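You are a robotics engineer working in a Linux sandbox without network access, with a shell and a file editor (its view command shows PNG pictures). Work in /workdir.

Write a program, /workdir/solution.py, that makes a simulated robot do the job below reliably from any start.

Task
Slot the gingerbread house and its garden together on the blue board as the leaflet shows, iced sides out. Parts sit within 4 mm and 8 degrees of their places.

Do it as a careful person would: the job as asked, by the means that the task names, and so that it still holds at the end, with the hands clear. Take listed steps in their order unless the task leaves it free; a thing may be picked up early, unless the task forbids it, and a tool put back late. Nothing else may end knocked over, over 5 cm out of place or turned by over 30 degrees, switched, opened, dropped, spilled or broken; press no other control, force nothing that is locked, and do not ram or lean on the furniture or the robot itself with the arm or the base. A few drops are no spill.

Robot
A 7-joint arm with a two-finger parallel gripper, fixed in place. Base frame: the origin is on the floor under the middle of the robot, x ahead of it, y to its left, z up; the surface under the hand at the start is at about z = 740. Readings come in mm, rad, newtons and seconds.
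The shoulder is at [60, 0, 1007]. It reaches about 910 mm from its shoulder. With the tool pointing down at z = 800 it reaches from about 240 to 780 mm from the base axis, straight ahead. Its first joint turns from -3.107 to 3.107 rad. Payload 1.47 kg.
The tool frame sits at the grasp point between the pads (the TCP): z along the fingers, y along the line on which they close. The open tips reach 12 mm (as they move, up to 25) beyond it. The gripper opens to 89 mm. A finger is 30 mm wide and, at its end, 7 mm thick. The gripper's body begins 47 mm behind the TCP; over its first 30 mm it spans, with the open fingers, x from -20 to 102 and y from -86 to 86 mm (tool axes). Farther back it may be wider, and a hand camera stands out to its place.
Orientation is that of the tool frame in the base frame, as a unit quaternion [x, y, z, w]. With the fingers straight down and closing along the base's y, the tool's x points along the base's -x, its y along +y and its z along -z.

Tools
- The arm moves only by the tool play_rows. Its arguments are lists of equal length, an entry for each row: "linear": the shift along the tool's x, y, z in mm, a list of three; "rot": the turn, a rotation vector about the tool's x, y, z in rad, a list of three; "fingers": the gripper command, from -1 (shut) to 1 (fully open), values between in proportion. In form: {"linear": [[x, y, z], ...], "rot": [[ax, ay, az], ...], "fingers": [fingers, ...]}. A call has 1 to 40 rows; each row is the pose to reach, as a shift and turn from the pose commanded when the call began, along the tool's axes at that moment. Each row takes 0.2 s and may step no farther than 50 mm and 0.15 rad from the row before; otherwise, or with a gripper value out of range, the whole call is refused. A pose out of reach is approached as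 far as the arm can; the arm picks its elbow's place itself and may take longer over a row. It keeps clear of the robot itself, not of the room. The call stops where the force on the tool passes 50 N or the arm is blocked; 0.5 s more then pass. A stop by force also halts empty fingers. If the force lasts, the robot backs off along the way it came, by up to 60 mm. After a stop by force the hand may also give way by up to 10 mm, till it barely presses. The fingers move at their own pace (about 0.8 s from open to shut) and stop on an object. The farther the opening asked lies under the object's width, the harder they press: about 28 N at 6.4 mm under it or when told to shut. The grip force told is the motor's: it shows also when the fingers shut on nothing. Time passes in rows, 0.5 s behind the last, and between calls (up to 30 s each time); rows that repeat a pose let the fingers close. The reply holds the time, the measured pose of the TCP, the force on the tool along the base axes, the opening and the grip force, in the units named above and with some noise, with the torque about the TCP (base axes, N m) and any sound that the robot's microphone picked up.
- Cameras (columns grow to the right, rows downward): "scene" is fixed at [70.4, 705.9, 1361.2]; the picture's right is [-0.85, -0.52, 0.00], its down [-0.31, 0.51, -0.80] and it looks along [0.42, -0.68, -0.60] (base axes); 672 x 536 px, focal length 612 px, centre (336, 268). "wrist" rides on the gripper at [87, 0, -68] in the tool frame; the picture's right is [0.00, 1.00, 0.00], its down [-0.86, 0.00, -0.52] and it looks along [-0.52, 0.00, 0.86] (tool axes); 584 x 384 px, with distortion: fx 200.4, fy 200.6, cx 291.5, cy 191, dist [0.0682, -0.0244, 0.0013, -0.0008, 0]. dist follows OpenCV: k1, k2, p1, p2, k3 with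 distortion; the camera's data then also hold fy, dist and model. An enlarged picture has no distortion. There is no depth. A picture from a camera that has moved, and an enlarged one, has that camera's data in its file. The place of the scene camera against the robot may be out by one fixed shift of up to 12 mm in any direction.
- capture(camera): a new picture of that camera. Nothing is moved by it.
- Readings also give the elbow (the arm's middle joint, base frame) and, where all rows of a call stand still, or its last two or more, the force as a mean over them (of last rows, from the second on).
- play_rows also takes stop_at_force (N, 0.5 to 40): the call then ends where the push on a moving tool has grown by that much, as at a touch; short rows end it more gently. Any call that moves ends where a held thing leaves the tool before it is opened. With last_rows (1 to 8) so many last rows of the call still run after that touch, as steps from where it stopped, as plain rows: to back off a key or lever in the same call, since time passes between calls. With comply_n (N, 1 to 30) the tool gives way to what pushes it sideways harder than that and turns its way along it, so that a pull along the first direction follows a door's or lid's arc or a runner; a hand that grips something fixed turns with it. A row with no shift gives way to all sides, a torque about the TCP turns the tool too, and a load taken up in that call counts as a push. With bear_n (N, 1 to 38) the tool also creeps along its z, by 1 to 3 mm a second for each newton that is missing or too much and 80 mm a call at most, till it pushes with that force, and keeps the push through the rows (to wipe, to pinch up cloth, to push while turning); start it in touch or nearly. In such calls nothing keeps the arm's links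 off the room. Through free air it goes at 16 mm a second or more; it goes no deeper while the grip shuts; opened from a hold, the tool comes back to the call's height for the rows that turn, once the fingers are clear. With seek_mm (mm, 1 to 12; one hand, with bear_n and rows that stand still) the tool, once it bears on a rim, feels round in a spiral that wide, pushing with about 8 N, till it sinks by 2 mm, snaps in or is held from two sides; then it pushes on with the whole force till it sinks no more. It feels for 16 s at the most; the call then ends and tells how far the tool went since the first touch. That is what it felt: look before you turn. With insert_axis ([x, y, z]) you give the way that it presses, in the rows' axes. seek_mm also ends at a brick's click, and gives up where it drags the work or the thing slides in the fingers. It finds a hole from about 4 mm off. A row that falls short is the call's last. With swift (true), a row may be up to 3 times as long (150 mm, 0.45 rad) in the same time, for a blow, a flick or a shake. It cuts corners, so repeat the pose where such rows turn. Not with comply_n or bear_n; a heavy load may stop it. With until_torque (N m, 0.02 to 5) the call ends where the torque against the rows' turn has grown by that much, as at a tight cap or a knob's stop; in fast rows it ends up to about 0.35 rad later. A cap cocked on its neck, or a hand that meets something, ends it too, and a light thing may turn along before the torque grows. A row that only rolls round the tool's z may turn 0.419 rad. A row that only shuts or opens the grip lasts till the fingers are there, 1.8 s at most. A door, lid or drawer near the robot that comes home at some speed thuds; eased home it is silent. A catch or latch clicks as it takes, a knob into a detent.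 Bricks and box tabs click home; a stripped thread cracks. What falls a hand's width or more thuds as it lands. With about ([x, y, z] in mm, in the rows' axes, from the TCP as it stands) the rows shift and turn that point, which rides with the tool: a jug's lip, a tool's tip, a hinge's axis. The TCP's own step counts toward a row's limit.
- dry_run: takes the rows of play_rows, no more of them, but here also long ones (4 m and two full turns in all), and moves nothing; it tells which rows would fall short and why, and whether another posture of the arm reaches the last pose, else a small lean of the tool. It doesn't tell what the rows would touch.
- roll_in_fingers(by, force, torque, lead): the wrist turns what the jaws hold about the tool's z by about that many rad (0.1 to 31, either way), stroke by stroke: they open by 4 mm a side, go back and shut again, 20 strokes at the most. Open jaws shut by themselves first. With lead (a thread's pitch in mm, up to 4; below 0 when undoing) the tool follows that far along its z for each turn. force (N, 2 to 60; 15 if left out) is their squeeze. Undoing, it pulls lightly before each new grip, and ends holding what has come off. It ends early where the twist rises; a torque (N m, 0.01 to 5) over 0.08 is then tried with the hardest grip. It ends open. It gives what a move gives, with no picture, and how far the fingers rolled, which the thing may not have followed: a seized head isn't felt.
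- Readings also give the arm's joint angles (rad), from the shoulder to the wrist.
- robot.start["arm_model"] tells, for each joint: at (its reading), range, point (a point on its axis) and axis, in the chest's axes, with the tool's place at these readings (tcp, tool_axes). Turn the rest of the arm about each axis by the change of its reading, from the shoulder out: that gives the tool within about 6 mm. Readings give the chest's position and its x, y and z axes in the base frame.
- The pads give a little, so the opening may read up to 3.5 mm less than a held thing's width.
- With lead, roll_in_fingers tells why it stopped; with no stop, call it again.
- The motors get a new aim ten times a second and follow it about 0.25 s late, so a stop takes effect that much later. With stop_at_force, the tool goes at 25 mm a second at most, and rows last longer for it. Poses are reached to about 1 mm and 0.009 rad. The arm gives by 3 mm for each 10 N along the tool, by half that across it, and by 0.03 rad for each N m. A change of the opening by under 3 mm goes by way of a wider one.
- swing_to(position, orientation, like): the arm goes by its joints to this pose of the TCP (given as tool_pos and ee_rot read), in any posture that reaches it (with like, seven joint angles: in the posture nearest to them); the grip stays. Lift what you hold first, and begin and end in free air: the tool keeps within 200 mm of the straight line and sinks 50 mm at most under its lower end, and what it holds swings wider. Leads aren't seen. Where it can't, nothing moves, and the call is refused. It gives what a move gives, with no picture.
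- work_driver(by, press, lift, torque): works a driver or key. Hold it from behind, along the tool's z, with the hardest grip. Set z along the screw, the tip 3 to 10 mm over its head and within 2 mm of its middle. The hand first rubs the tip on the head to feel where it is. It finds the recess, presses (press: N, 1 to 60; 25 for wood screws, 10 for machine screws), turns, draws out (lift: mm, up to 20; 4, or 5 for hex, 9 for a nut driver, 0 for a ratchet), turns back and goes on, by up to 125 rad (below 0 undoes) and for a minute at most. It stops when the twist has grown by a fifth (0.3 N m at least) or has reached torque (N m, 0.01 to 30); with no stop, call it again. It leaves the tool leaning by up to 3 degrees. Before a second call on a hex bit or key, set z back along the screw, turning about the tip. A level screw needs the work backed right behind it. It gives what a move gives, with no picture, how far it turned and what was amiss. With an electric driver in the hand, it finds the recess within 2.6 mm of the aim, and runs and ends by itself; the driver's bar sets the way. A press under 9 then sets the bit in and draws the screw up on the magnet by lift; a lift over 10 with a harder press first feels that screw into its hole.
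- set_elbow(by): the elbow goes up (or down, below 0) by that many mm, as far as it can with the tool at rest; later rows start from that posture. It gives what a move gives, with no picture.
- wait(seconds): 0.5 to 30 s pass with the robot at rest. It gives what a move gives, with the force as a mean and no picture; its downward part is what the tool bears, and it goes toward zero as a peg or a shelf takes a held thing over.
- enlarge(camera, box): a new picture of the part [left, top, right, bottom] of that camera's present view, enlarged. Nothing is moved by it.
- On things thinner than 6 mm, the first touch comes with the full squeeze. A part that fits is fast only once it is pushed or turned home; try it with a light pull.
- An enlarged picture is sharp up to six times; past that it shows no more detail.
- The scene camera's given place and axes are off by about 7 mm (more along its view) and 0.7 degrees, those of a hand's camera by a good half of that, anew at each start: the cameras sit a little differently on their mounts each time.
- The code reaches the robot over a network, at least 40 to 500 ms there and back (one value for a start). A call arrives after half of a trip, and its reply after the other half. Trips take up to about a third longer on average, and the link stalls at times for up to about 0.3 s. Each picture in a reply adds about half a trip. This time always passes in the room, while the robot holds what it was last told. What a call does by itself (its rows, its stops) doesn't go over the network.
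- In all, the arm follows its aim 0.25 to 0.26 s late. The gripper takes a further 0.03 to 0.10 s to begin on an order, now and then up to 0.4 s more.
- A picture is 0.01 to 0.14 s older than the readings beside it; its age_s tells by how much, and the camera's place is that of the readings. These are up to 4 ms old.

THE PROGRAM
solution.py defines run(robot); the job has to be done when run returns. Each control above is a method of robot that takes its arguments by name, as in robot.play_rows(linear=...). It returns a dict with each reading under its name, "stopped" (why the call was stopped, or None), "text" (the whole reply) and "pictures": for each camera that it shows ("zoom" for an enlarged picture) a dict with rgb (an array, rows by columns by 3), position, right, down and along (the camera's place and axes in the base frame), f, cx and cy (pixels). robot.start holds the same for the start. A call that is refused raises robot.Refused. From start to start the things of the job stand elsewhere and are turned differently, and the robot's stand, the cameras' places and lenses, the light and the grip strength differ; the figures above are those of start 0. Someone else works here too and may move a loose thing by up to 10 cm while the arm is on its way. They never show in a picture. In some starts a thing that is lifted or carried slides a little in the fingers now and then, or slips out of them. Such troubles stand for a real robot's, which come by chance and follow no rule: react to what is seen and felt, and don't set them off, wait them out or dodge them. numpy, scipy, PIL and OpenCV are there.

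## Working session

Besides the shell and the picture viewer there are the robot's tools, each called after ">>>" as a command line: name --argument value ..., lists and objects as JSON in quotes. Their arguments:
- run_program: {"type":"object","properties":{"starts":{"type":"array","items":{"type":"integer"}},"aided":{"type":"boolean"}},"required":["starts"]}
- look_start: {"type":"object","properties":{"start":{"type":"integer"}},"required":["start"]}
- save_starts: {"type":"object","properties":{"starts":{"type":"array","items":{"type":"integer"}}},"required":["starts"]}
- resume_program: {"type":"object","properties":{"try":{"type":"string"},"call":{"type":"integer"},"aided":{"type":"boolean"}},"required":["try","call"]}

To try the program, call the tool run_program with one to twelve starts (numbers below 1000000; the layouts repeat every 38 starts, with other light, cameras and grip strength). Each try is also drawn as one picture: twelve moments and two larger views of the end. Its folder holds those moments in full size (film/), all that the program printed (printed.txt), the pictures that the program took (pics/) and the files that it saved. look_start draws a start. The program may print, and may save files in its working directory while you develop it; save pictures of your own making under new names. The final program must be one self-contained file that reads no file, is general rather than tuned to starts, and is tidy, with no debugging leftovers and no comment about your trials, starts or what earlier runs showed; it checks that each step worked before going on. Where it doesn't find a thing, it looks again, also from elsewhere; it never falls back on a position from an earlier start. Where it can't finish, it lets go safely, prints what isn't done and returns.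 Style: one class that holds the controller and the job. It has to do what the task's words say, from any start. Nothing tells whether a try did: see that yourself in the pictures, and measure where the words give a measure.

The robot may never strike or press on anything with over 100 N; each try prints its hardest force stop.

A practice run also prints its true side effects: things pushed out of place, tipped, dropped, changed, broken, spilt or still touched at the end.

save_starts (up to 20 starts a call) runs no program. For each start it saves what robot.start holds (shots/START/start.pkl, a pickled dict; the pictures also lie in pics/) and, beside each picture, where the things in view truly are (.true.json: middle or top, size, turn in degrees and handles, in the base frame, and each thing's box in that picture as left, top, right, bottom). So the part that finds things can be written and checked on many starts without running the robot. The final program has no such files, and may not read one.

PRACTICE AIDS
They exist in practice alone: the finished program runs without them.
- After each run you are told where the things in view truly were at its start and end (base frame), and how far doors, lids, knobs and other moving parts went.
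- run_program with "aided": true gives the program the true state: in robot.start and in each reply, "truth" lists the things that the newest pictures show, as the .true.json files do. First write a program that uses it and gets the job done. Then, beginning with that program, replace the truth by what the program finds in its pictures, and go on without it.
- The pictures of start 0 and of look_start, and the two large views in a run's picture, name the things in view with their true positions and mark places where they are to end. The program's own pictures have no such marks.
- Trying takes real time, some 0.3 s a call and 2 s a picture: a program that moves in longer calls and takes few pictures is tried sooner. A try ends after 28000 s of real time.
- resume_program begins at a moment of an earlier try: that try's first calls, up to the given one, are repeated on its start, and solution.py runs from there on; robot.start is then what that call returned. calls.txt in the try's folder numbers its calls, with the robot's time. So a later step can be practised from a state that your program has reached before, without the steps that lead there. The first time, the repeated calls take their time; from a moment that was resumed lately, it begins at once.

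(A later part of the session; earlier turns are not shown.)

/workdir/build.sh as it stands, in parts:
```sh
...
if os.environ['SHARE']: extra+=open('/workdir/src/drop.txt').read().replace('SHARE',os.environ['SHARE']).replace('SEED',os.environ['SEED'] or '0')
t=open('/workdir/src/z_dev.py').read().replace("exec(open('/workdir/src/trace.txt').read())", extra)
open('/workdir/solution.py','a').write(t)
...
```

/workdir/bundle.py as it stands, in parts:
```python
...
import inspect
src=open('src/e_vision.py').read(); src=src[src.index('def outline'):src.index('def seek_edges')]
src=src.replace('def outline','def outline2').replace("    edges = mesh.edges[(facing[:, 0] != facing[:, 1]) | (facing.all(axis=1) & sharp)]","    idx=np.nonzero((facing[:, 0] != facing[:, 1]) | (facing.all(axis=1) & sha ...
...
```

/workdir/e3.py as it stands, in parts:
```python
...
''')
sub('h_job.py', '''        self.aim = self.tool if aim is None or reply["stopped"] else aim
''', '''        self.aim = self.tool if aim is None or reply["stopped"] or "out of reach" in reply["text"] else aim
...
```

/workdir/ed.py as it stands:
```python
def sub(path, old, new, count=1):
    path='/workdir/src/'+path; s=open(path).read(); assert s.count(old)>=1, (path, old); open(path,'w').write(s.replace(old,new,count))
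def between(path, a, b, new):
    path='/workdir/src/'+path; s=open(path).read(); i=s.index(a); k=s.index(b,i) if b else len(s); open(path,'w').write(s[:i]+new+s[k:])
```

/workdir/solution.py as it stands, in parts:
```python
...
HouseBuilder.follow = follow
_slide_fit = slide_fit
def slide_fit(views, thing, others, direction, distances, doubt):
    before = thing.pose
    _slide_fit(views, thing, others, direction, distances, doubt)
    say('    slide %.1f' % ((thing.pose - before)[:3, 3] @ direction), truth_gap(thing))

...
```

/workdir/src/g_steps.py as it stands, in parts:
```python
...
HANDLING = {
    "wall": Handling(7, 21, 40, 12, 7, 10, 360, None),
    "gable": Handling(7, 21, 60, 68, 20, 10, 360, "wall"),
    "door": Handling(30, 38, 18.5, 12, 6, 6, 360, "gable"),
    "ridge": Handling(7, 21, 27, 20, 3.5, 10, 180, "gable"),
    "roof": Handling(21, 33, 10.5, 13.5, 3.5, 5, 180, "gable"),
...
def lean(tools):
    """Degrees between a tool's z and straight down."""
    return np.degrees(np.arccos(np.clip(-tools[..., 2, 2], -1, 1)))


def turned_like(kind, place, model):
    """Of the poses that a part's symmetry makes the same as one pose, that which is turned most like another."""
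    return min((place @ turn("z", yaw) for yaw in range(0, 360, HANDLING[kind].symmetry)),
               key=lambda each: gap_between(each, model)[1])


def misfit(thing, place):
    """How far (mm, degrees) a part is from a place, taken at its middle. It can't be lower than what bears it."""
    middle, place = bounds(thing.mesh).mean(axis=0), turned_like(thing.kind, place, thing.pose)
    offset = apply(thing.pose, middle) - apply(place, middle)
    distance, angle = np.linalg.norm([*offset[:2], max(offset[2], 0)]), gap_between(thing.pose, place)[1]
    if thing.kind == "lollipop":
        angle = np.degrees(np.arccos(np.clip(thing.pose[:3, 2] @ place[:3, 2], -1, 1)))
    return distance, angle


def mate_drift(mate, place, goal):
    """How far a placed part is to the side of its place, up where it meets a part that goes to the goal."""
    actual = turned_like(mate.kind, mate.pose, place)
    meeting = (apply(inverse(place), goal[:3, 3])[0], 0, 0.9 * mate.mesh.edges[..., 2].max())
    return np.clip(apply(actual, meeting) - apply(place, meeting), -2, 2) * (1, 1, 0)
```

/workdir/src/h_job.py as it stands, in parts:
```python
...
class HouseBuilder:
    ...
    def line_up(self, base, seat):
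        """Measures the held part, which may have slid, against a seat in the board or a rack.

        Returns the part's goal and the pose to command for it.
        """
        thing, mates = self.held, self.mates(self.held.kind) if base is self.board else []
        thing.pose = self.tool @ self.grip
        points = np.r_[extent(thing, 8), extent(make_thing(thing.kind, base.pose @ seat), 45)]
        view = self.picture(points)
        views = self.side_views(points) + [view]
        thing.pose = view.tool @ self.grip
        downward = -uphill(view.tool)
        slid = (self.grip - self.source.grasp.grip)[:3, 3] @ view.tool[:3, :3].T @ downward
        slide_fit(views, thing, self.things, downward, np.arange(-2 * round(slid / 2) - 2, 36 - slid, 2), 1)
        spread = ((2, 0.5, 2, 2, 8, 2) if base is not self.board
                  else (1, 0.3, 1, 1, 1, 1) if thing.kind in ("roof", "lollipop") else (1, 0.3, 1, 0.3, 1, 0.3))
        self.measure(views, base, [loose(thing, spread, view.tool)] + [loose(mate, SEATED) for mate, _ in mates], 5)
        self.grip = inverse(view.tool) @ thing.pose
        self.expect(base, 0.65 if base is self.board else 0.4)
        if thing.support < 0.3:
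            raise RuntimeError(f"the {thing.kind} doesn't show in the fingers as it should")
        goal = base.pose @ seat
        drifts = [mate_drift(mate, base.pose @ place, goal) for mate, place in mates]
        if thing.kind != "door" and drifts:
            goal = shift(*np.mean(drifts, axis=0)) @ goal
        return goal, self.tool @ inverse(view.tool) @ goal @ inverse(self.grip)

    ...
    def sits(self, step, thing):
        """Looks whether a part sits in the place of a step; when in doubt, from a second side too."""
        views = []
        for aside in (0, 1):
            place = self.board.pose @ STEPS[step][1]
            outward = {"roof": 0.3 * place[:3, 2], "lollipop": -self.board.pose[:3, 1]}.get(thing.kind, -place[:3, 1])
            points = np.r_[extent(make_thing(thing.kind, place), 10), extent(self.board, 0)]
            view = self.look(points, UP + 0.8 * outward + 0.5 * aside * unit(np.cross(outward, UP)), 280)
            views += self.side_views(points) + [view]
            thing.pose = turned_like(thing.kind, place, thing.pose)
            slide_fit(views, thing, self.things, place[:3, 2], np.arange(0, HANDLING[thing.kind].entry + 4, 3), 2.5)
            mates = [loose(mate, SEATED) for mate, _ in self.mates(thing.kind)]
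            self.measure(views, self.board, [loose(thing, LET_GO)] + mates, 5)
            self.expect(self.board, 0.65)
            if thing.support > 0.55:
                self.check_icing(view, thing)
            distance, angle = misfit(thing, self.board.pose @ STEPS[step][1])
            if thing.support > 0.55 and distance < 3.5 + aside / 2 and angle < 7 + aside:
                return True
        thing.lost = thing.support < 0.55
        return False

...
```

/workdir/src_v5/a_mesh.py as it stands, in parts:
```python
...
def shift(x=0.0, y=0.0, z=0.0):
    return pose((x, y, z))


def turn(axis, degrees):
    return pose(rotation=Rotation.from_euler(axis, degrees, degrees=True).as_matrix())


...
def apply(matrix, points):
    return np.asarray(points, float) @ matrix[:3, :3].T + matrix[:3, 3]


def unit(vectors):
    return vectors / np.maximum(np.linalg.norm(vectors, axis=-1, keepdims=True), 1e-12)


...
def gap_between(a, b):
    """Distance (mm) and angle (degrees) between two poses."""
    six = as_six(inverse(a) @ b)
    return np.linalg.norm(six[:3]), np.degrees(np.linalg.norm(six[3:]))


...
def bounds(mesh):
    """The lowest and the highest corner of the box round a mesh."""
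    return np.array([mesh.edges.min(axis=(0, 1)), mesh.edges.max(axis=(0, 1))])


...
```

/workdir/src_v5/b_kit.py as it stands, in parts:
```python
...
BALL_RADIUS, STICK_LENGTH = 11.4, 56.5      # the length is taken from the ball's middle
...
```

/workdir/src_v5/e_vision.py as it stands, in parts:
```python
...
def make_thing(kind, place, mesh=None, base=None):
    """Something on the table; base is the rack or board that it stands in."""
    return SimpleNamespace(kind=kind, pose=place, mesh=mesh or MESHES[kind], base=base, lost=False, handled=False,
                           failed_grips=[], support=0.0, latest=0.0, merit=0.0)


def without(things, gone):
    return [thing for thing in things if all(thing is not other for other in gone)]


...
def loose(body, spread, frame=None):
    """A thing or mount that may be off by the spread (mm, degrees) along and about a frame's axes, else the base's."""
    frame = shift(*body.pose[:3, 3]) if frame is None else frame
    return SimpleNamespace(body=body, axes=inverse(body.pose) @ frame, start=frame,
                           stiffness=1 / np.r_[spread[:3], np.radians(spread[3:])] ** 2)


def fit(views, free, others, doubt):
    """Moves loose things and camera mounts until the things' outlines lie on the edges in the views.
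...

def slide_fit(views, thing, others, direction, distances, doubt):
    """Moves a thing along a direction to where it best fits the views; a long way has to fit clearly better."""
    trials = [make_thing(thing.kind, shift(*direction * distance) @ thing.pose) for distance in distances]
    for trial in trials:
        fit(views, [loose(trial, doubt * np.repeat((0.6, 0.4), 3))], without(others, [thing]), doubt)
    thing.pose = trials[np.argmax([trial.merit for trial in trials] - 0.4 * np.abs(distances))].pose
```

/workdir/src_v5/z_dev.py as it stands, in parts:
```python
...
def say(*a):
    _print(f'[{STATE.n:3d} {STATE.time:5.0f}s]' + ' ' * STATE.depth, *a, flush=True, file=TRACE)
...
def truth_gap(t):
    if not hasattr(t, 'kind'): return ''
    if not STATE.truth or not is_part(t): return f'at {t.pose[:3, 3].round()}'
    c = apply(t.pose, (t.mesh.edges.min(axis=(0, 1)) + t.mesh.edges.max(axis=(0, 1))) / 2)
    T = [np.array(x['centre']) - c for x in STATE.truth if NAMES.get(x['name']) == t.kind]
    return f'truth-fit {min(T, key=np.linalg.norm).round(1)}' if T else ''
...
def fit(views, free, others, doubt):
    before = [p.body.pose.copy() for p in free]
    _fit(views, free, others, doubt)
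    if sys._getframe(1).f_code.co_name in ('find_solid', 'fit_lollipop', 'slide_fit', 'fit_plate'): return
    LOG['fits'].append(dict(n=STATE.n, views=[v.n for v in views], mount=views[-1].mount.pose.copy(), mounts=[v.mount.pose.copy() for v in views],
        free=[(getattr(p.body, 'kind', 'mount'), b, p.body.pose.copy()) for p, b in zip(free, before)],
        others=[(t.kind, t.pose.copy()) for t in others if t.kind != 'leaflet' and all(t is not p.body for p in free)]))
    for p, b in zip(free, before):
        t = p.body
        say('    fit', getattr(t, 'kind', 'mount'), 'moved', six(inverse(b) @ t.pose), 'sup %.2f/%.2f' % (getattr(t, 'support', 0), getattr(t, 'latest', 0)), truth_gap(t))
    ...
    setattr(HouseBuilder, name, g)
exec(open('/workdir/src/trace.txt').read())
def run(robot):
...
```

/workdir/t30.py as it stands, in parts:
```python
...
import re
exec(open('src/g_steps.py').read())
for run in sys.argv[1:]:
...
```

```bash
cd /workdir; cat > e4.py <<'E'
from ed import *
between('e_vision.py', 'def slide_fit(', None, '''def shift_fit(views, thing, others, offsets, doubt):
    """Moves a thing by that one of some offsets at which it best fits the views; a long way has to fit better."""
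    trials = [make_thing(thing.kind, shift(*offset) @ thing.pose) for offset in offsets]
    for trial in trials:
        fit(views, [loose(trial, doubt * np.repeat((0.6, 0.4), 3))], without(others, [thing]), doubt)
    thing.pose = trials[np.argmax([trial.merit for trial in trials] - 0.4 * np.linalg.norm(offsets, axis=1))].pose
''')
sub('h_job.py', '''        slide_fit(views, thing, self.things, downward, np.arange(-2 * round(slid / 2) - 2, 36 - slid, 2), 1)
''', '''        shift_fit(views, thing, self.things, np.outer(np.arange(-2 * round(slid / 2) - 2, 36 - slid, 2), downward), 1)
''')
sub('h_job.py', '''            slide_fit(views, thing, self.things, place[:3, 2], np.arange(0, HANDLING[thing.kind].entry + 4, 3), 2.5)
''', '''            shift_fit(views, thing, self.things, seating_errors(thing.kind, place), 2.5)
''')
between('g_steps.py', 'def misfit(', 'def mate_drift', '''def seating_errors(kind, place):
    """The likely offsets of a part that was let go at a place: it may stick on its way in, and a lollipop may lean."""
    leans = [apply(turn("z", bearing), (4, 0, 0)) for bearing in range(0, 360, 60) if kind == "lollipop"]
    return [height * place[:3, 2] for height in np.arange(0, HANDLING[kind].entry + 4, 3)] + leans


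def misfit(thing, place):
    """How far (mm, degrees) a part is from a place, taken at its middle. It can't be lower than what bears it."""
    middle, place = bounds(thing.mesh).mean(axis=0), turned_like(thing.kind, place, thing.pose)
    offset, angle = apply(thing.pose, middle) - apply(place, middle), gap_between(thing.pose, place)[1]
    if thing.kind == "lollipop":        # the ball shows best how it leans in its socket
        aside = (thing.pose - place)[:2, 3]
        offset[:2], angle = 0.6 * aside, np.degrees(np.linalg.norm(aside) / STICK_LENGTH)
    return np.linalg.norm([*offset[:2], max(offset[2], 0)]), angle


''')
sub('trace.txt', '''_slide_fit = slide_fit
def slide_fit(views, thing, others, direction, distances, doubt):
    before = thing.pose
    _slide_fit(views, thing, others, direction, distances, doubt)
    say('    slide %.1f' % ((thing.pose - before)[:3, 3] @ direction), truth_gap(thing))''', '''_shift_fit = shift_fit
def shift_fit(views, thing, others, offsets, doubt):
    before = thing.pose
    _shift_fit(views, thing, others, offsets, doubt)
    say('    slide %.1f' % ((thing.pose - before)[:3, 3] @ unit(offsets[1] - offsets[0])), truth_gap(thing))''')
sub('z_dev.py', "'slide_fit', 'fit_plate'", "'shift_fit', 'fit_plate', 'best_fit'")
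E
python e4.py; ./build.sh; cat t30.py
```

```text
1957 solution.py
# replay the sits checks with two doubts
from fitview import *
import re
exec(open('src/g_steps.py').read())
for run in sys.argv[1:]:
    L=load(run); lines=open(f'runs/{run}/trace.txt').read().split('\n'); out=[]
    for i,l in enumerate(lines):
        m=re.search(r'sits (\d+) ',l)
        if not m: continue
        step=int(m.group(1)); kind=STEPS[step][0]; n=int(lines[i+1][1:].split()[0])
        F=[f for f in L['fits'] if f['n']==n and f['free'][0][0]=='board']
        if not F: continue
        f=F[0]; V=[view_of(L,k,SimpleNamespace(pose=m)) for k,m in zip(f['views'],f['mounts'])]
        board=make_thing('board',f['free'][0][1]); rest=[make_thing(k,p) for k,p in f['others']]+[make_thing(k,b) for k,b,_ in f['free'][2:] if k!='mount']+[board]
        place=board.pose@STEPS[step][1]; row=[]
        for doubt in (1,2.5):
            t=make_thing(kind,turned_like(kind,place,f['free'][1][2])); t0=time.time()
            slide_fit(V,t,rest,place[:3,2],np.arange(0,HANDLING[kind].entry+4,3),doubt)
            fit(V,[loose(t,(3,3,3,4,4,4))],rest,5); row.append('%.1f/%.2f'%(misfit(t,place)[0],t.support))
        out.append(kind[:4]+' '+' '.join(row))
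    print(run,' | '.join(out),flush=True)
```

```bash
cd /workdir && ls && cat build.sh && wc -l src/*.py solution.py
```

```text
b_all.py
base.py
board_x.pkl
brief.sh
build.sh
bundle.py
cal.pkl
devfit.py
devlib.py
e1.py
e2.py
e3.py
e4.py
ed.py
exp_base.py
f1.txt
f2.txt
fitview.py
mont.py
pics
plot.py
rect.py
runs
search_dev.py
seg.sh
shapes_dev.py
sheet.py
shots
solution.py
src
src_v1
src_v2
src_v3
src_v4
src_v5
start0
sup.py
t1.py
t10.py
t11.py
t12.py
t13.py
t14.py
t15.py
t16.py
t17.py
t18.py
t19.py
t2.py
t20.py
t21.py
t22.py
t23.py
t24.py
t25.py
t26.py
t27.py
t28.py
t29.py
t3.py
t30.py
t31.py
t32.py
t33.py
t34.py
t35.py
t36.py
t37.py
t4.py
t5.py
t6.py
t7.py
t8.py
t9.py
v
views.sh
#!/bin/bash
# ./build.sh [dev [SHARE SEED]]
cd /workdir
cat src/[a-h]_*.py > solution.py
if [ "$1" = dev ]; then SHARE=$2 SEED=$3 python - <<'PY'
import os
extra=open('/workdir/src/trace.txt').read()
if os.environ['SHARE']: extra+=open('/workdir/src/drop.txt').read().replace('SHARE',os.environ['SHARE']).replace('SEED',os.environ['SEED'] or '0')
t=open('/workdir/src/z_dev.py').read().replace("exec(open('/workdir/src/trace.txt').read())", extra)
open('/workdir/solution.py','a').write(t)
PY
fi
python -c "import solution" && wc -l solution.py
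   185 src/a_mesh.py
    83 src/b_kit.py
    78 src/c_kin.py
    72 src/d_hand.py
   260 src/e_vision.py
   221 src/f_find.py
   254 src/g_steps.py
   804 src/h_job.py
    87 src/z_dev.py
  1957 solution.py
  4001 total
```

```bash
cd /workdir && (python t5.py $(seq 0 2 37) > f1.txt 2>&1 & python t5.py $(seq 1 2 37) > f2.txt 2>&1; wait); cat f1.txt f2.txt | cut -c1-220 | head -100
```

```text
0 [583.  97.] -90 door:4.8(23,23)1s loll:4.3(39,41)1s 7s
2 [476. -26.] -15 door:4.7(24,24)1s loll:4.1(39,40)1s 15s
4 [540. -50.] -90 door:4.7(23,23)1s loll:5.4(32,49)2s loll:4.0(23,57)1s 9s
6 [414. -79.] 15 door:4.5(23,23)1s roof:6.3(23,30)15s loll:5.9(39,42)2s 22s
8 [460.  22.] -14 door:4.5(24,24)1s roof:4.1(23,13)4s lollSTOP[ 416. -273.]:5.1(8,16)11s 19s
10 [510. -60.] -23 door:4.4(23,23)1s roof:4.5(24,30)0s loll:5.1(48,45)1s 14s
12 [542. -14.] -95 door:4.6(23,23)1s lollSTOP[481. 409.]:0.9(0,0)12s lollSTOP[479. 406.]:4.0(15,11)2s 19s
14 [622.  58.] 2 gabl:5.7(13,0)0s door:5.7(24,24)1s loll:6.9(31,49)2s 8s
16 [588.   4.] -87 door:4.4(23,24)1s lollSTOP[ 467. -187.]:1.7(23,23)1s lollSTOP[ 467. -187.]:0.7(15,15)5s 11s
18 [512.   8.] -5 door:4.7(23,23)1s lollSTOP[419. 341.]:4.3(8,7)10s 23s
20 [424.  -2.] 29 door:4.4(23,23)1s roof:5.8(23,30)14s 20s
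22 [466.  90.] -5 door:4.6(23,23)1s roof:4.4(11,33)2s lollSTOP[ 377. -308.]:1.3(0,0)2s 12s
24 [468. -43.] 174 door:4.5(23,23)1s lollSTOP[374. 340.]:0.0(0,0)5s 12s
26 [489. -85.] -2 door:4.6(23,24)1s loll:4.9(48,34)1s 16s
28 [ 536. -114.] -91 door:4.7(23,23)1s loll:4.8(48,44)2s 8s
30 [460. -26.] -166 door:4.7(23,23)1s 5s
32 [405. -11.] 10 door:4.7(23,23)1s roof:8.5(34,8)11s loll:4.5(23,57)1s lollSTOP[651.  82.]:0.0(0,0)2s 21s
34 [568.  36.] 176 door:4.4(23,23)1s lollSTOP[379. 319.]:0.2(8,7)3s 8s
36 [544.  23.] 167 door:4.4(23,23)1s lollSTOP[ 441. -140.]:2.2(15,15)4s 8s
1 [530.   8.] -99 door:4.8(23,23)1s lollSTOP[ 385. -306.]:0.5(15,15)1s loll:4.2(39,40)1s 8s
3 [528. -48.] 17 door:4.4(23,23)1s roof:5.5(24,30)0s 5s
5 [477. -43.] 13 door:4.6(23,23)1s roof:4.3(23,13)15s lollSTOP[374. 379.]:4.8(0,0)5s loll:5.4(31,49)2s 26s
7 [513. -26.] -4 door:4.7(24,24)1s 8s
9 [376. -54.] 4 door:4.5(23,23)1s roof:10.3(34,17)11s lollSTOP[330. 355.]:1.7(23,23)4s 28s
11 [441.  -4.] -21 door:4.6(23,24)1s roof:4.3(23,18)11s loll:4.2(48,32)1s 17s
13 [525. -89.] -98 door:5.3(23,23)2s lollSTOP[403. 340.]:2.7(32,32)1s loll:4.2(39,40)1s 8s
15 [500. -58.] -98 door:4.6(23,23)1s loll:4.8(40,42)1s 6s
17 [409. -14.] -19 door:4.8(23,23)1s roof:5.9(35,8)12s 18s
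19 [507. -27.] -165 door:4.6(23,23)1s loll:4.2(48,44)0s 5s
21 [527.  58.] -164 door:4.8(23,23)1s roof:4.6(23,13)0s 6s
23 [491.   8.] -83 door:5.1(23,23)1s lollSTOP[696.  50.]:1.3(15,15)1s 7s
25 [550.   0.] 93 door:4.4(23,24)1s loll:5.1(40,31)1s lollSTOP[ 397. -305.]:0.2(0,0)1s 6s
27 [559.  67.] 158 door:4.3(24,24)1s 5s
29 [734.  -5.] -92 gabl:9.6(3,7)0s door:4.6(23,24)1s lollSTOP[526.  40.]:5.3(39,39)1s 7s
31 [ 479. -116.] 163 door:4.5(23,23)1s lollSTOP[372. 340.]:3.1(7,8)10s 16s
33 [548. -31.] -179 door:4.6(23,24)1s lollSTOP[674. 355.]:4.6(16,6)3s 9s
35 [499.  52.] 91 door:4.2(24,24)1s loll:9.1(40,41)7s lollSTOP[ 413. -319.]:7.1(0,0)7s 18s
37 [611.  -5.] -180 door:4.5(23,24)1s roof:5.7(35,0)0s lollSTOP[526. 385.]:1.0(15,15)1s 6s
```

```bash
cd /workdir && sed -n 1,420p src/h_job.py
```

```text
# ---------------------------------------------------------------- the job

TRAVEL_HEIGHT = 180         # of the hand's lowest point over the table: clear of the finished house
GENTLE = 3.6                # how far the fingers are told to shut past the width of the door, which is brittle
NARROWEST_GENTLE = 6.05     # told to shut farther than this, they meet a thing with their full force
TRIES = 8                   # for each step

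# Where a part is aimed, along and across its slot (mm), attempt after attempt.
FEELING = [(0, 0), (0, 0), (0, 2.2), (0, -2.2), (2, 0), (-2, 0)]

# How far (mm, degrees) something may be off since it was last seen.
STEADY = (0.7, 0.7, 0.2, 0.05, 0.05, 0.3)       # the board or a rack
STANDING = (4, 4, 1, 3, 3, 4)                   # a part in a rack or on the table
SEATED = (0.5, 0.5, 0.1, 0.5, 0.5, 0.5)         # a part in its place
LET_GO = (3, 3, 3, 4, 4, 4)                     # a part that was just put down

# Rounds of views over the whole table: the camera's radius and height, the tool's tilt, and the bearings.
SURVEYS = [(430, 440, 43, (36, 0, -36)), (560, 340, 38, (-45, -15, 15, 45)), (340, 360, 31, (50, 0, -50))]


class HouseBuilder:
    """Finds the kit with the cameras and slots it together. A step that doesn't work raises RuntimeError."""

    def __init__(self, robot):
        self.robot = robot
        self.model = arm_model(robot.start)
        self.held = self.grip = None            # the part in the fingers and its pose in the tool's frame
        self.source = self.target = None        # where and how that part was taken, and where it is to go
        self.note(robot.start)
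        self.opening = WIDEST
        self.lenses = [as_six(inverse(self.tool) @ camera_pose(robot.start["pictures"]["wrist"]))]
        self.mount, self.tripod = SimpleNamespace(pose=np.eye(4)), SimpleNamespace(pose=np.eye(4), trusted=True)
        self.table = 740.0
        self.board, self.things, self.skins = None, [], {}
        self.ground = np.array([(450.0, 0.0)])  # spots where the table is known to be
        self.placed = {}                        # by the number of the step

    # ------------------------------------------------------------ moving

    def note(self, reply, aim=None):
        """Takes in the readings after a move to an aim, and notices when the fingers have lost their part."""
        self.reply, self.joints = reply, np.array(reply["joint angles"])
        self.tool = pose(reply["tool_pos"], Rotation.from_quat(reply["ee_rot"]).as_matrix())
        self.aim = self.tool if aim is None or reply["stopped"] or "out of reach" in reply["text"] else aim
        if self.held and (reply["gripper_force"] < 1 or reply["grip_width"] < self.source.width / 2):
            thing, self.held, self.grip = self.held, None, None
            end = min(self.source, self.target, key=lambda each: np.linalg.norm((each.goal - self.tool)[:2, 3]))
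            thing.pose, thing.base, thing.lost = end.goal, end.base, True
            raise RuntimeError(f"the {thing.kind} slipped out of the fingers")

    def follow(self, poses, step=30.0, **options):
        """Takes the tool straight from pose to pose, in rows of the given lengths. Tells whether it got there."""
        rows = [self.aim]
        for goal, length in zip(poses, np.broadcast_to(step, len(poses))):
            start, six = rows[-1], as_six(inverse(rows[-1]) @ goal)
            count = max(1, int(np.ceil(max(np.linalg.norm(six[:3]) / length, np.linalg.norm(six[3:]) / 0.1))))
            rows += [start @ nudge(six * (k + 1) / count) for k in range(count)]
        for first in range(1, len(rows), 40):
            sixes = np.array([as_six(inverse(self.aim) @ row) for row in rows[first:first + 40]])
            end = self.aim @ nudge(sixes[-1])
            self.note(self.robot.play_rows(linear=sixes[:, :3].tolist(), rot=sixes[:, 3:].tolist(),
                                           fingers=[2 * self.opening / WIDEST - 1] * len(sixes), **options), end)
            if self.reply["stopped"] or gap_between(self.aim, end)[0] > 15:
                return False
        return True

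    def glide(self, poses, step=30.0):
        """The same through free air, where nothing should stop it."""
        if not self.follow(poses, step):
            raise RuntimeError(f"a move fell short: {self.reply['stopped'] or 'out of reach'}")

    def set_fingers(self, opening):
        if opening != self.opening:
            self.opening = opening
            self.follow([self.aim] * 2)

    def swing(self, tool, joints, splits=3):
        """Takes the tool to a pose by the joints, in two halves over a higher point if the straight way isn't free."""
        way = forward(self.model, np.linspace(self.joints, joints, 25))[0]
        spots = way[:, :3, 3]
        astray = np.linalg.norm(np.cross(spots - spots[0], unit(spots[-1] - spots[0])), axis=1).max()
        heights = [self.lowest(each, self.held, self.grip) for each in way]
        if splits and (astray > 150 or min(heights) < min(heights[0], heights[-1]) - 20
                       or self.clearance(way[2:-2], self.opening, self.held, self.grip) < 10):
            middle = (self.joints + joints) / 2 - (0, 0.04 * splits, 0, 0, 0, 0, 0)
            self.swing(forward(self.model, middle)[0][0], middle, splits - 1)
            return self.swing(tool, joints, splits - 1)
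        try:
            self.note(self.robot.swing_to(position=tool[:3, 3].tolist(), like=joints.tolist(),
                                          orientation=Rotation.from_matrix(tool[:3, :3]).as_quat().tolist()), tool)
        except self.robot.Refused:
            self.follow([*way[2:-2:2], tool])
        distance, angle = gap_between(self.tool, tool)
        if distance > 15 or angle > 5:
            self.aim = self.tool
            raise RuntimeError("the arm didn't get to where it should")

    def come_down(self, hover):
        """Goes down from travelling height to where the hand hovers."""
        self.glide(self.rise(hover, self.held, self.grip)[::-1] + [hover])

    def withdraw(self, *first):
        """Raises the hand and what it holds to travelling height, by way of some poses."""
        poses = [*first, *self.rise(first[-1] if first else self.aim, self.held, self.grip)]
        if poses:
            self.glide(poses, [12] * len(first) + [35] * (len(poses) - len(first)))

    # ------------------------------------------------------------ planning

    def skin(self, thing):
        """Points all over a thing as it stands."""
        if thing.kind not in self.skins:
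            self.skins[thing.kind] = surface_points(thing.mesh, 12 if thing.kind == "leaflet" else 6)
        return apply(thing.pose, self.skins[thing.kind])

    def obstacles(self, but, which=None):
        """Points all over the things, or over those that pass a test, but for one of them."""
        return np.concatenate([np.zeros((0, 3)), *map(self.skin, filter(which, without(self.things, [but])))])

    @staticmethod
    def lowest(tool, load=None, grip=None):
        """The height of the lowest point of the hand and its load."""
        points = HAND_CORNERS if load is None else np.r_[HAND_CORNERS, apply(grip, load.mesh.edges[:, 0])]
        return (points @ tool[2, :3]).min() + tool[2, 3]

    def rise(self, tool, load=None, grip=None):
        """The way from a tool pose up to travelling height."""
        height = self.table + TRAVEL_HEIGHT - self.lowest(tool, load, grip)
        return [within_reach(self.model, shift(z=z) @ tool)
                for z in np.linspace(0, height, int(np.ceil(height / 25)) + 1)[1:]] if height > 3 else []

    def clearance(self, tools, opening, load=None, grip=None):
        """The least gap between the hand and its load at some poses and all else. Gaps at the fingers count fourfold.

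        The hand also keeps off the robot's foot, and off the room beside the outermost things: a wall may be close.
        """
        points, spots = self.obstacles(load), np.array(tools)[:, :3, 3]
        points = points[((points > spots.min(axis=0) - 260) & (points < spots.max(axis=0) + 260)).all(axis=1)]
        right, left = min(self.ground[:, 1].min(), -450) - 40, max(self.ground[:, 1].max(), 450) + 40
        boxes = hand_boxes(opening)
        weights, corners, least = np.where(np.arange(len(boxes)) < 4, 4, 1), box_corners(boxes), np.inf
        for tool in tools:
            placed = apply(tool, corners)
            gaps = np.minimum(box_gaps(boxes, apply(inverse(tool), points)),
                              placed[:, 2].reshape(8, -1).min(axis=0) - self.table)
            least = min(least, (gaps * weights).min(), placed[:, 1].min() - right, left - placed[:, 1].max(),
                        np.linalg.norm(placed[:, :2] - self.model.points[1, :2], axis=1).min() - 110)
            if load:
                least = min(least, box_gaps(bounds(load.mesh)[None], apply(inverse(tool @ grip), points))[0])
            if least < 0:
                break
        return least

    def arm_is_free(self, joints):
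        """Whether the forearm and the wrist keep off the table and all things."""
        bends = arm_line(self.model, joints)[3:]
        line = np.linspace(bends[:-1], bends[1:], 12).reshape(-1, 3)
        return min(cKDTree(line).query(self.obstacles(None))[0].min(), line[:, 2].min() - self.table) > 60

    def approach(self, thing, standing, grasp, offsets, opening):
        """The way between travelling height and where a part in some pose is gripped or let go, with its cost.

        The offsets (in the base frame) are the corners of the first stretch; the last of them is where the hand hovers.
        """
        contact = standing @ inverse(grasp.grip)
        corners = [contact] + [shift(*offset) @ contact @ grasp.back for offset in [(0, 0, 0), *offsets]]
        near = [shift(*(k * (b - a)[:3, 3] / 4)) @ a for a, b in zip(corners, corners[1:]) for k in range(4)
                if not np.allclose(a, b)]
        way = SimpleNamespace(cost=np.inf, hover=corners[-1])
        with supposing(thing, standing):
            gap = self.clearance(near, opening)
            if gap > 3:
                rise = self.rise(way.hover, thing, grasp.grip)
                way.top = (corners + rise)[-1]
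                gap = min(gap, self.clearance([way.hover] + rise, opening),
                          self.clearance(rise[1:] + [way.top], opening, thing, grasp.grip) + 3)
        if gap > 3:
            joints, cost = posture(self.model, contact)
            above, short = solve_joints(self.model, np.array([way.hover, way.top]), [joints, joints])
            if short.max() < 1.5 and self.arm_is_free(joints):
                way.cost, way.joints = cost + 0.5 * max(0, 10 - gap), above[1]
        return way

    def strain(self, tools, offsets):
        """A first guess at the cost of tool poses, each with the way up from it; infinite out of reach."""
        raised = tools.copy()
        raised[:, :3, 3] += offsets
        spare = -np.maximum(beyond_reach(self.model, tools), beyond_reach(self.model, raised))
        costs = (lean(tools) / 35) ** 2 + np.maximum(0, 25 - spare) / 15
        return np.where((spare > 5) & (lean(tools) < 68), costs, np.inf)

    def plan(self, thing, goals):
        """The best way to take a part to one of some goals; None if there is none."""
        if not goals:
            return None
        rescue = goals[0].base is not self.board
        options, pairs = grasps(thing, rescue), []
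        places, extras = np.array([goal.pose for goal in goals]), np.array([goal.cost for goal in goals])
        hovers = np.array([entry_offsets(thing.kind, goal.pose)[-1] if goal.base else 60 * UP for goal in goals])
        strains = self.strain(np.array([grasp.tool for grasp in options]), np.array([grasp.lift for grasp in options]))
        for index, grasp in enumerate(options):
            if strains[index] < np.inf and (rescue or thing.kind != "lollipop" or grasp.grip[0, 2] < -0.3):
                costs = strains[index] + grasp.cost + extras + self.strain(places @ inverse(grasp.grip), hovers)
                costs += 3 * sum(max(gap_between(grip, grasp.grip)) < 10 for grip in thing.failed_grips)
                pairs += [(costs[k], index, k) for k in np.argsort(costs)[:24] if costs[k] < np.inf]
        picks, best = {}, SimpleNamespace(cost=np.inf)
        for cost, index, k in sorted(pairs):
            grasp, (place, _, base) = options[index], goals[k]
            if cost >= best.cost - 1:
                break
            if index not in picks:
                picks[index] = self.approach(thing, grasp.tool @ grasp.grip, grasp, [grasp.lift], grasp.opening)
            cost += picks[index].cost
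            if cost < best.cost - 1:
                offsets = entry_offsets(thing.kind, place) if base else [60 * uphill(place @ inverse(grasp.grip))]
                put = self.approach(thing, place, grasp, offsets, grasp.release)
                if cost + put.cost < best.cost:
                    best = SimpleNamespace(cost=cost + put.cost, index=index, grasp=grasp, base=base, goal=place,
                                           pick=picks[index], put=put)
        return best if best.cost < np.inf else None

    def free_slots(self, thing):
        """The goals in the racks where there is room for a plate."""
        if thing.kind in ("roof", "lollipop"):
            return []
        others = cKDTree(self.obstacles(thing, is_part))
        goals = [Goal(slot.pose, 0.0, rack) for rack in self.things for slot in rack_parts(rack)]
        return [goal for goal in goals if others.query(self.skin(make_thing(thing.kind, goal.pose)))[0].min() > 10]

    def free_rests(self, thing, lies):
        """Yields poses in which a part can lie on bare table among the kit in one of some ways, the handiest first."""
        spots = lattice(np.maximum(self.ground.min(axis=0) + 45, (280, -500)),
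                        np.minimum(self.ground.max(axis=0) - 45, (720, 500)), 15).reshape(-1, 2)
        others = cKDTree(self.obstacles(thing)[:, :2])
        room, radius = others.query(spots)[0], np.linalg.norm(spots - self.model.points[1, :2], axis=1)
        merit = np.minimum(room, 130) - np.abs(radius - 450) / 6 - np.maximum(np.abs(spots[:, 1]) - 350, 0) / 2
        chosen = []
        for k in np.argsort(-merit):
            if room[k] > 40 and len(chosen) < 6 and all(np.linalg.norm(spots[k] - other) > 80 for other in chosen):
                chosen.append(spots[k])
        for spot, yaw, rest in product(chosen, (0, -45, 45, -90, 90), lies):
            rest = shift(*spot, self.table + 0.3) @ turn("z", bearing_of(spot) + yaw) @ rest
            if others.query(self.skin(make_thing(thing.kind, rest))[:, :2])[0].min() > 15:
                yield rest

    def plan_stopover(self, thing, goals):
        """A way to lay a part on the table so that it can be taken on from there to one of some goals."""
        for rest in self.free_rests(thing, rests(thing.kind)):
            with supposing(thing, rest):
                onward = self.plan(thing, goals)
            tips = [Goal(tipped(thing.mesh, rest, bearing, angle), 2 + angle / 20, None)
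                    for bearing, angle in product(range(0, 360, 30), (20, 40, 60))]
            if onward and (plan := self.plan(thing, [Goal(rest, 0.0, None)] + tips)):
                return plan
        return None

    def plan_move(self, thing, place):
        """The best way to take a part to its place; else to a rack or the table, from where it can be taken on."""
        final = [Goal(self.board.pose @ place @ seat, cost, self.board) for seat, cost in seats(thing.kind)]
        if plan := self.plan(thing, final):
            return plan
        slots = []
        for goal in self.free_slots(thing):
            with supposing(thing, goal.pose):
                if onward := self.plan(thing, final):
                    slots += [Goal(goal.pose @ turn("z", yaw), onward.cost / 3, goal.base) for yaw in (0, 180)]
        if plan := self.plan(thing, slots):
            return plan
        elsewhere = self.free_rests(thing, [turn("z", yaw) @ as_it_lies(thing) for yaw in (0, 180)])
        elsewhere = [Goal(rest, 0.0, None) for rest in elsewhere]
        if not self.plan(thing, elsewhere):
            return None
        if plan := self.plan_stopover(thing, slots or final):
            return plan
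        for goal in elsewhere:
            with supposing(thing, goal.pose):
                onward = self.plan(thing, slots) or self.plan_stopover(thing, slots or final)
            if onward and (plan := self.plan(thing, [goal])):
                return plan
        return self.plan(thing, [goal for goal in elsewhere if gap_between(goal.pose, thing.pose)[0] > 60])

    def plan_shove(self, thing):
        """The best way to push a part that can't be gripped to where it has more room; None if there is none."""
        skin, others, options = self.skin(thing), cKDTree(self.obstacles(thing)), []
        low, high = self.ground.min(axis=0) - 5, self.ground.max(axis=0) + 5
        for bearing in range(0, 360, 15):
            ways = apply(turn("z", bearing), np.arange(0, 81, 10)[:, None] * (1, 0, 0))
            trail = skin + ways[:, None]
            rooms, spots = np.minimum(others.query(trail)[0], 60), trail[..., :2]
            touching = (rooms < 3).sum(axis=1)
            free = (touching <= 1.2 * touching[0] + 3) & ((spots > low) & (spots < high)).all(axis=(1, 2))
            last = np.logical_and.accumulate(free).sum() - 1
            merits = rooms.mean(axis=1) / 4 - np.linalg.norm(spots - (450, 0), axis=2).mean(axis=1) / 25
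            for tool, cost in shoves(skin, bearing, self.table) if last > 1 else ():
                cost += self.strain(np.array([tool, shift(*ways[last]) @ tool]), 60 * UP).max() - merits[last]
                options.append((cost, tool, ways[:last + 1]))
        for cost, tool, ways in sorted(options, key=lambda option: option[0]):
            with supposing(thing, shift(*ways[-1]) @ thing.pose):
                if cost == np.inf or self.clearance([shift(*way) @ tool for way in ways], 0) < 3:
                    continue
            touch = SimpleNamespace(grip=inverse(tool) @ thing.pose, back=np.eye(4))
            plan = self.approach(thing, thing.pose, touch, [60 * UP], 0)
            if plan.cost < np.inf:
                plan.start, plan.way = tool, ways[-1]
                return plan
        return None

    # ------------------------------------------------------------ looking

    def lens(self):
        """The camera's given pose in the tool's frame."""
        return nudge(np.mean(self.lenses, axis=0))

    def enlarged(self, name, place, points):
        """A picture from a camera at some place, enlarged round some points."""
        full = self.robot.start["pictures"][name]
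        size = np.array(full["rgb"].shape[1::-1])
        middle = half = size / 2
        if points is not None:
            local = apply(inverse(place), points)
            pixels = (full["cx"], full["cy"]) + full["f"] * local[:, :2] / np.maximum(local[:, 2:], 20)
            pixels = np.clip(pixels, 0, size)
            half = size * np.clip((np.ptp(pixels, axis=0) / size).max() * 0.55, 0.09, 0.5)
            middle = np.clip((pixels.min(axis=0) + pixels.max(axis=0)) / 2, half, size - half)
        box = np.r_[middle - half, middle + half].round().astype(int).tolist()
        return self.robot.enlarge(camera=name, box=box)["pictures"]["zoom"]

    def picture(self, points=None):
        """A view from the hand's camera."""
        self.note(self.robot.wait(seconds=0.5), self.aim)
        picture = self.enlarged("wrist", self.tool @ self.lens() @ self.mount.pose, points)
        self.lenses.append(as_six(inverse(self.tool) @ camera_pose(picture)))
        tool = camera_pose(picture) @ inverse(self.lens())
        view = make_view(picture, self.mount, moved(hand_mesh(self.reply["grip_width"]), tool))
        view.tool = tool
        return view

    def side_views(self, points=None):
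        """A view from the room's camera, or none if that camera's place isn't known well."""
        if not self.tripod.trusted:
            return []
        picture = self.enlarged("scene", camera_pose(self.robot.start["pictures"]["scene"]) @ self.tripod.pose, points)
        hand = moved(hand_mesh(self.reply["grip_width"], whole=True), self.tool)
        return [make_view(picture, self.tripod, join([hand, arm_mesh(self.model, self.joints)]))]

    def look(self, points, toward, distance=240):
        """A view of some points from travelling height, as nearly from the given direction as the arm allows."""
        target = (points.min(axis=0) + points.max(axis=0)) / 2
        homeward = unit(np.r_[self.model.points[1, :2] - target[:2], 0])
        options = []
        for blend, roll in product((0, 0.3, -0.3, 0.6, -0.6, 1, -1, 1.5), range(0, 360, 20)):
            along = -unit(unit(toward) + blend * homeward + 0.5 * abs(blend) * UP)
            right = unit(np.cross(along, (1, 0, 0)))
            tool = pose(target - distance * along, np.c_[right, np.cross(along, right), along])
            tool = tool @ turn("z", roll) @ inverse(self.lens())
            tool = shift(*along / along[2] * max(0, self.table + TRAVEL_HEIGHT - self.lowest(tool))) @ tool
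            if beyond_reach(self.model, tool) < -15 and lean(tool) < 65:
                options.append((4 * abs(blend) + (lean(tool) / 30) ** 2, tool))
        best = (np.inf, None, None)
        for cost, tool in sorted(options, key=lambda option: option[0]):
            if cost < best[0] - 1 and self.clearance([tool], WIDEST) > 15:
                joints, more = posture(self.model, tool, self.joints)
                best = min(best, (cost + more, tool, joints), key=lambda option: option[0])
        if best[1] is None:
            raise RuntimeError("there is no pose to look from")
        self.set_fingers(WIDEST)
        self.swing(*best[1:])
        return self.picture(points)

    def survey(self, radius, height, tilt, bearings):
        """Yields views of the whole table, one after the other."""
        self.set_fingers(WIDEST)
        for bearing in sorted(bearings, reverse=self.tool[1, 3] > 0):
            spot = shift(*self.model.points[1, :2]) @ turn("z", bearing) @ shift(radius, 0, self.table + height)
            tool = spot @ turn("z", 180) @ turn("y", tilt) @ DOWN @ shift(*-self.lens()[:3, 3])
            tool = within_reach(self.model, tool)
            self.swing(tool, posture(self.model, tool, self.joints)[0])
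            yield self.picture()

    def riders(self, base):
        return [thing for thing in self.things if thing.base is base]

    def carry_along(self, base, before, but=()):
        """Moves what stands in the board or a rack as that has moved."""
        for rider in without(self.riders(base), but):
            rider.pose = base.pose @ inverse(before) @ rider.pose

    def measure(self, views, base, parts, doubt):
        """Fits some loose parts to the views, and with them the board or rack, whose other parts go along."""
        free = list(parts)
        if any(view.mount is self.tripod for view in views):
            free.append(loose(self.tripod, (0.5, 0.5, 0.5, 0.03, 0.03, 0.03)))
        if base is None:
            return fit(views, free, self.things, doubt)
        before = base.pose
        fit(views, [loose(base, STEADY)] + free, self.things, doubt)
        self.carry_along(base, before, [play.body for play in parts])

    @staticmethod
    def expect(thing, support):
        """Makes sure that the latest view bore a thing out."""
        thing.lost = thing.latest < support
        if thing.lost:
            raise RuntimeError(f"the {thing.kind} isn't where it was")

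    # ------------------------------------------------------------ knowing where things are

    def note_ground(self, thing):
        self.ground = np.r_[self.ground, apply(thing.pose, thing.mesh.edges[:, 0])[:, :2]]

    def locate(self, views, thing):
        """Looks for a thing on the table, and moves it there with what stands in it. Tells whether it was found."""
        riders = self.riders(thing)
        known = without(self.things, [thing, *riders])
        found = (find_lollipop(views, known, self.table) if thing.kind == "lollipop"
                 else find_solid(views, grouped(thing, riders), known, self.table))
        if found is None:
            return False
```

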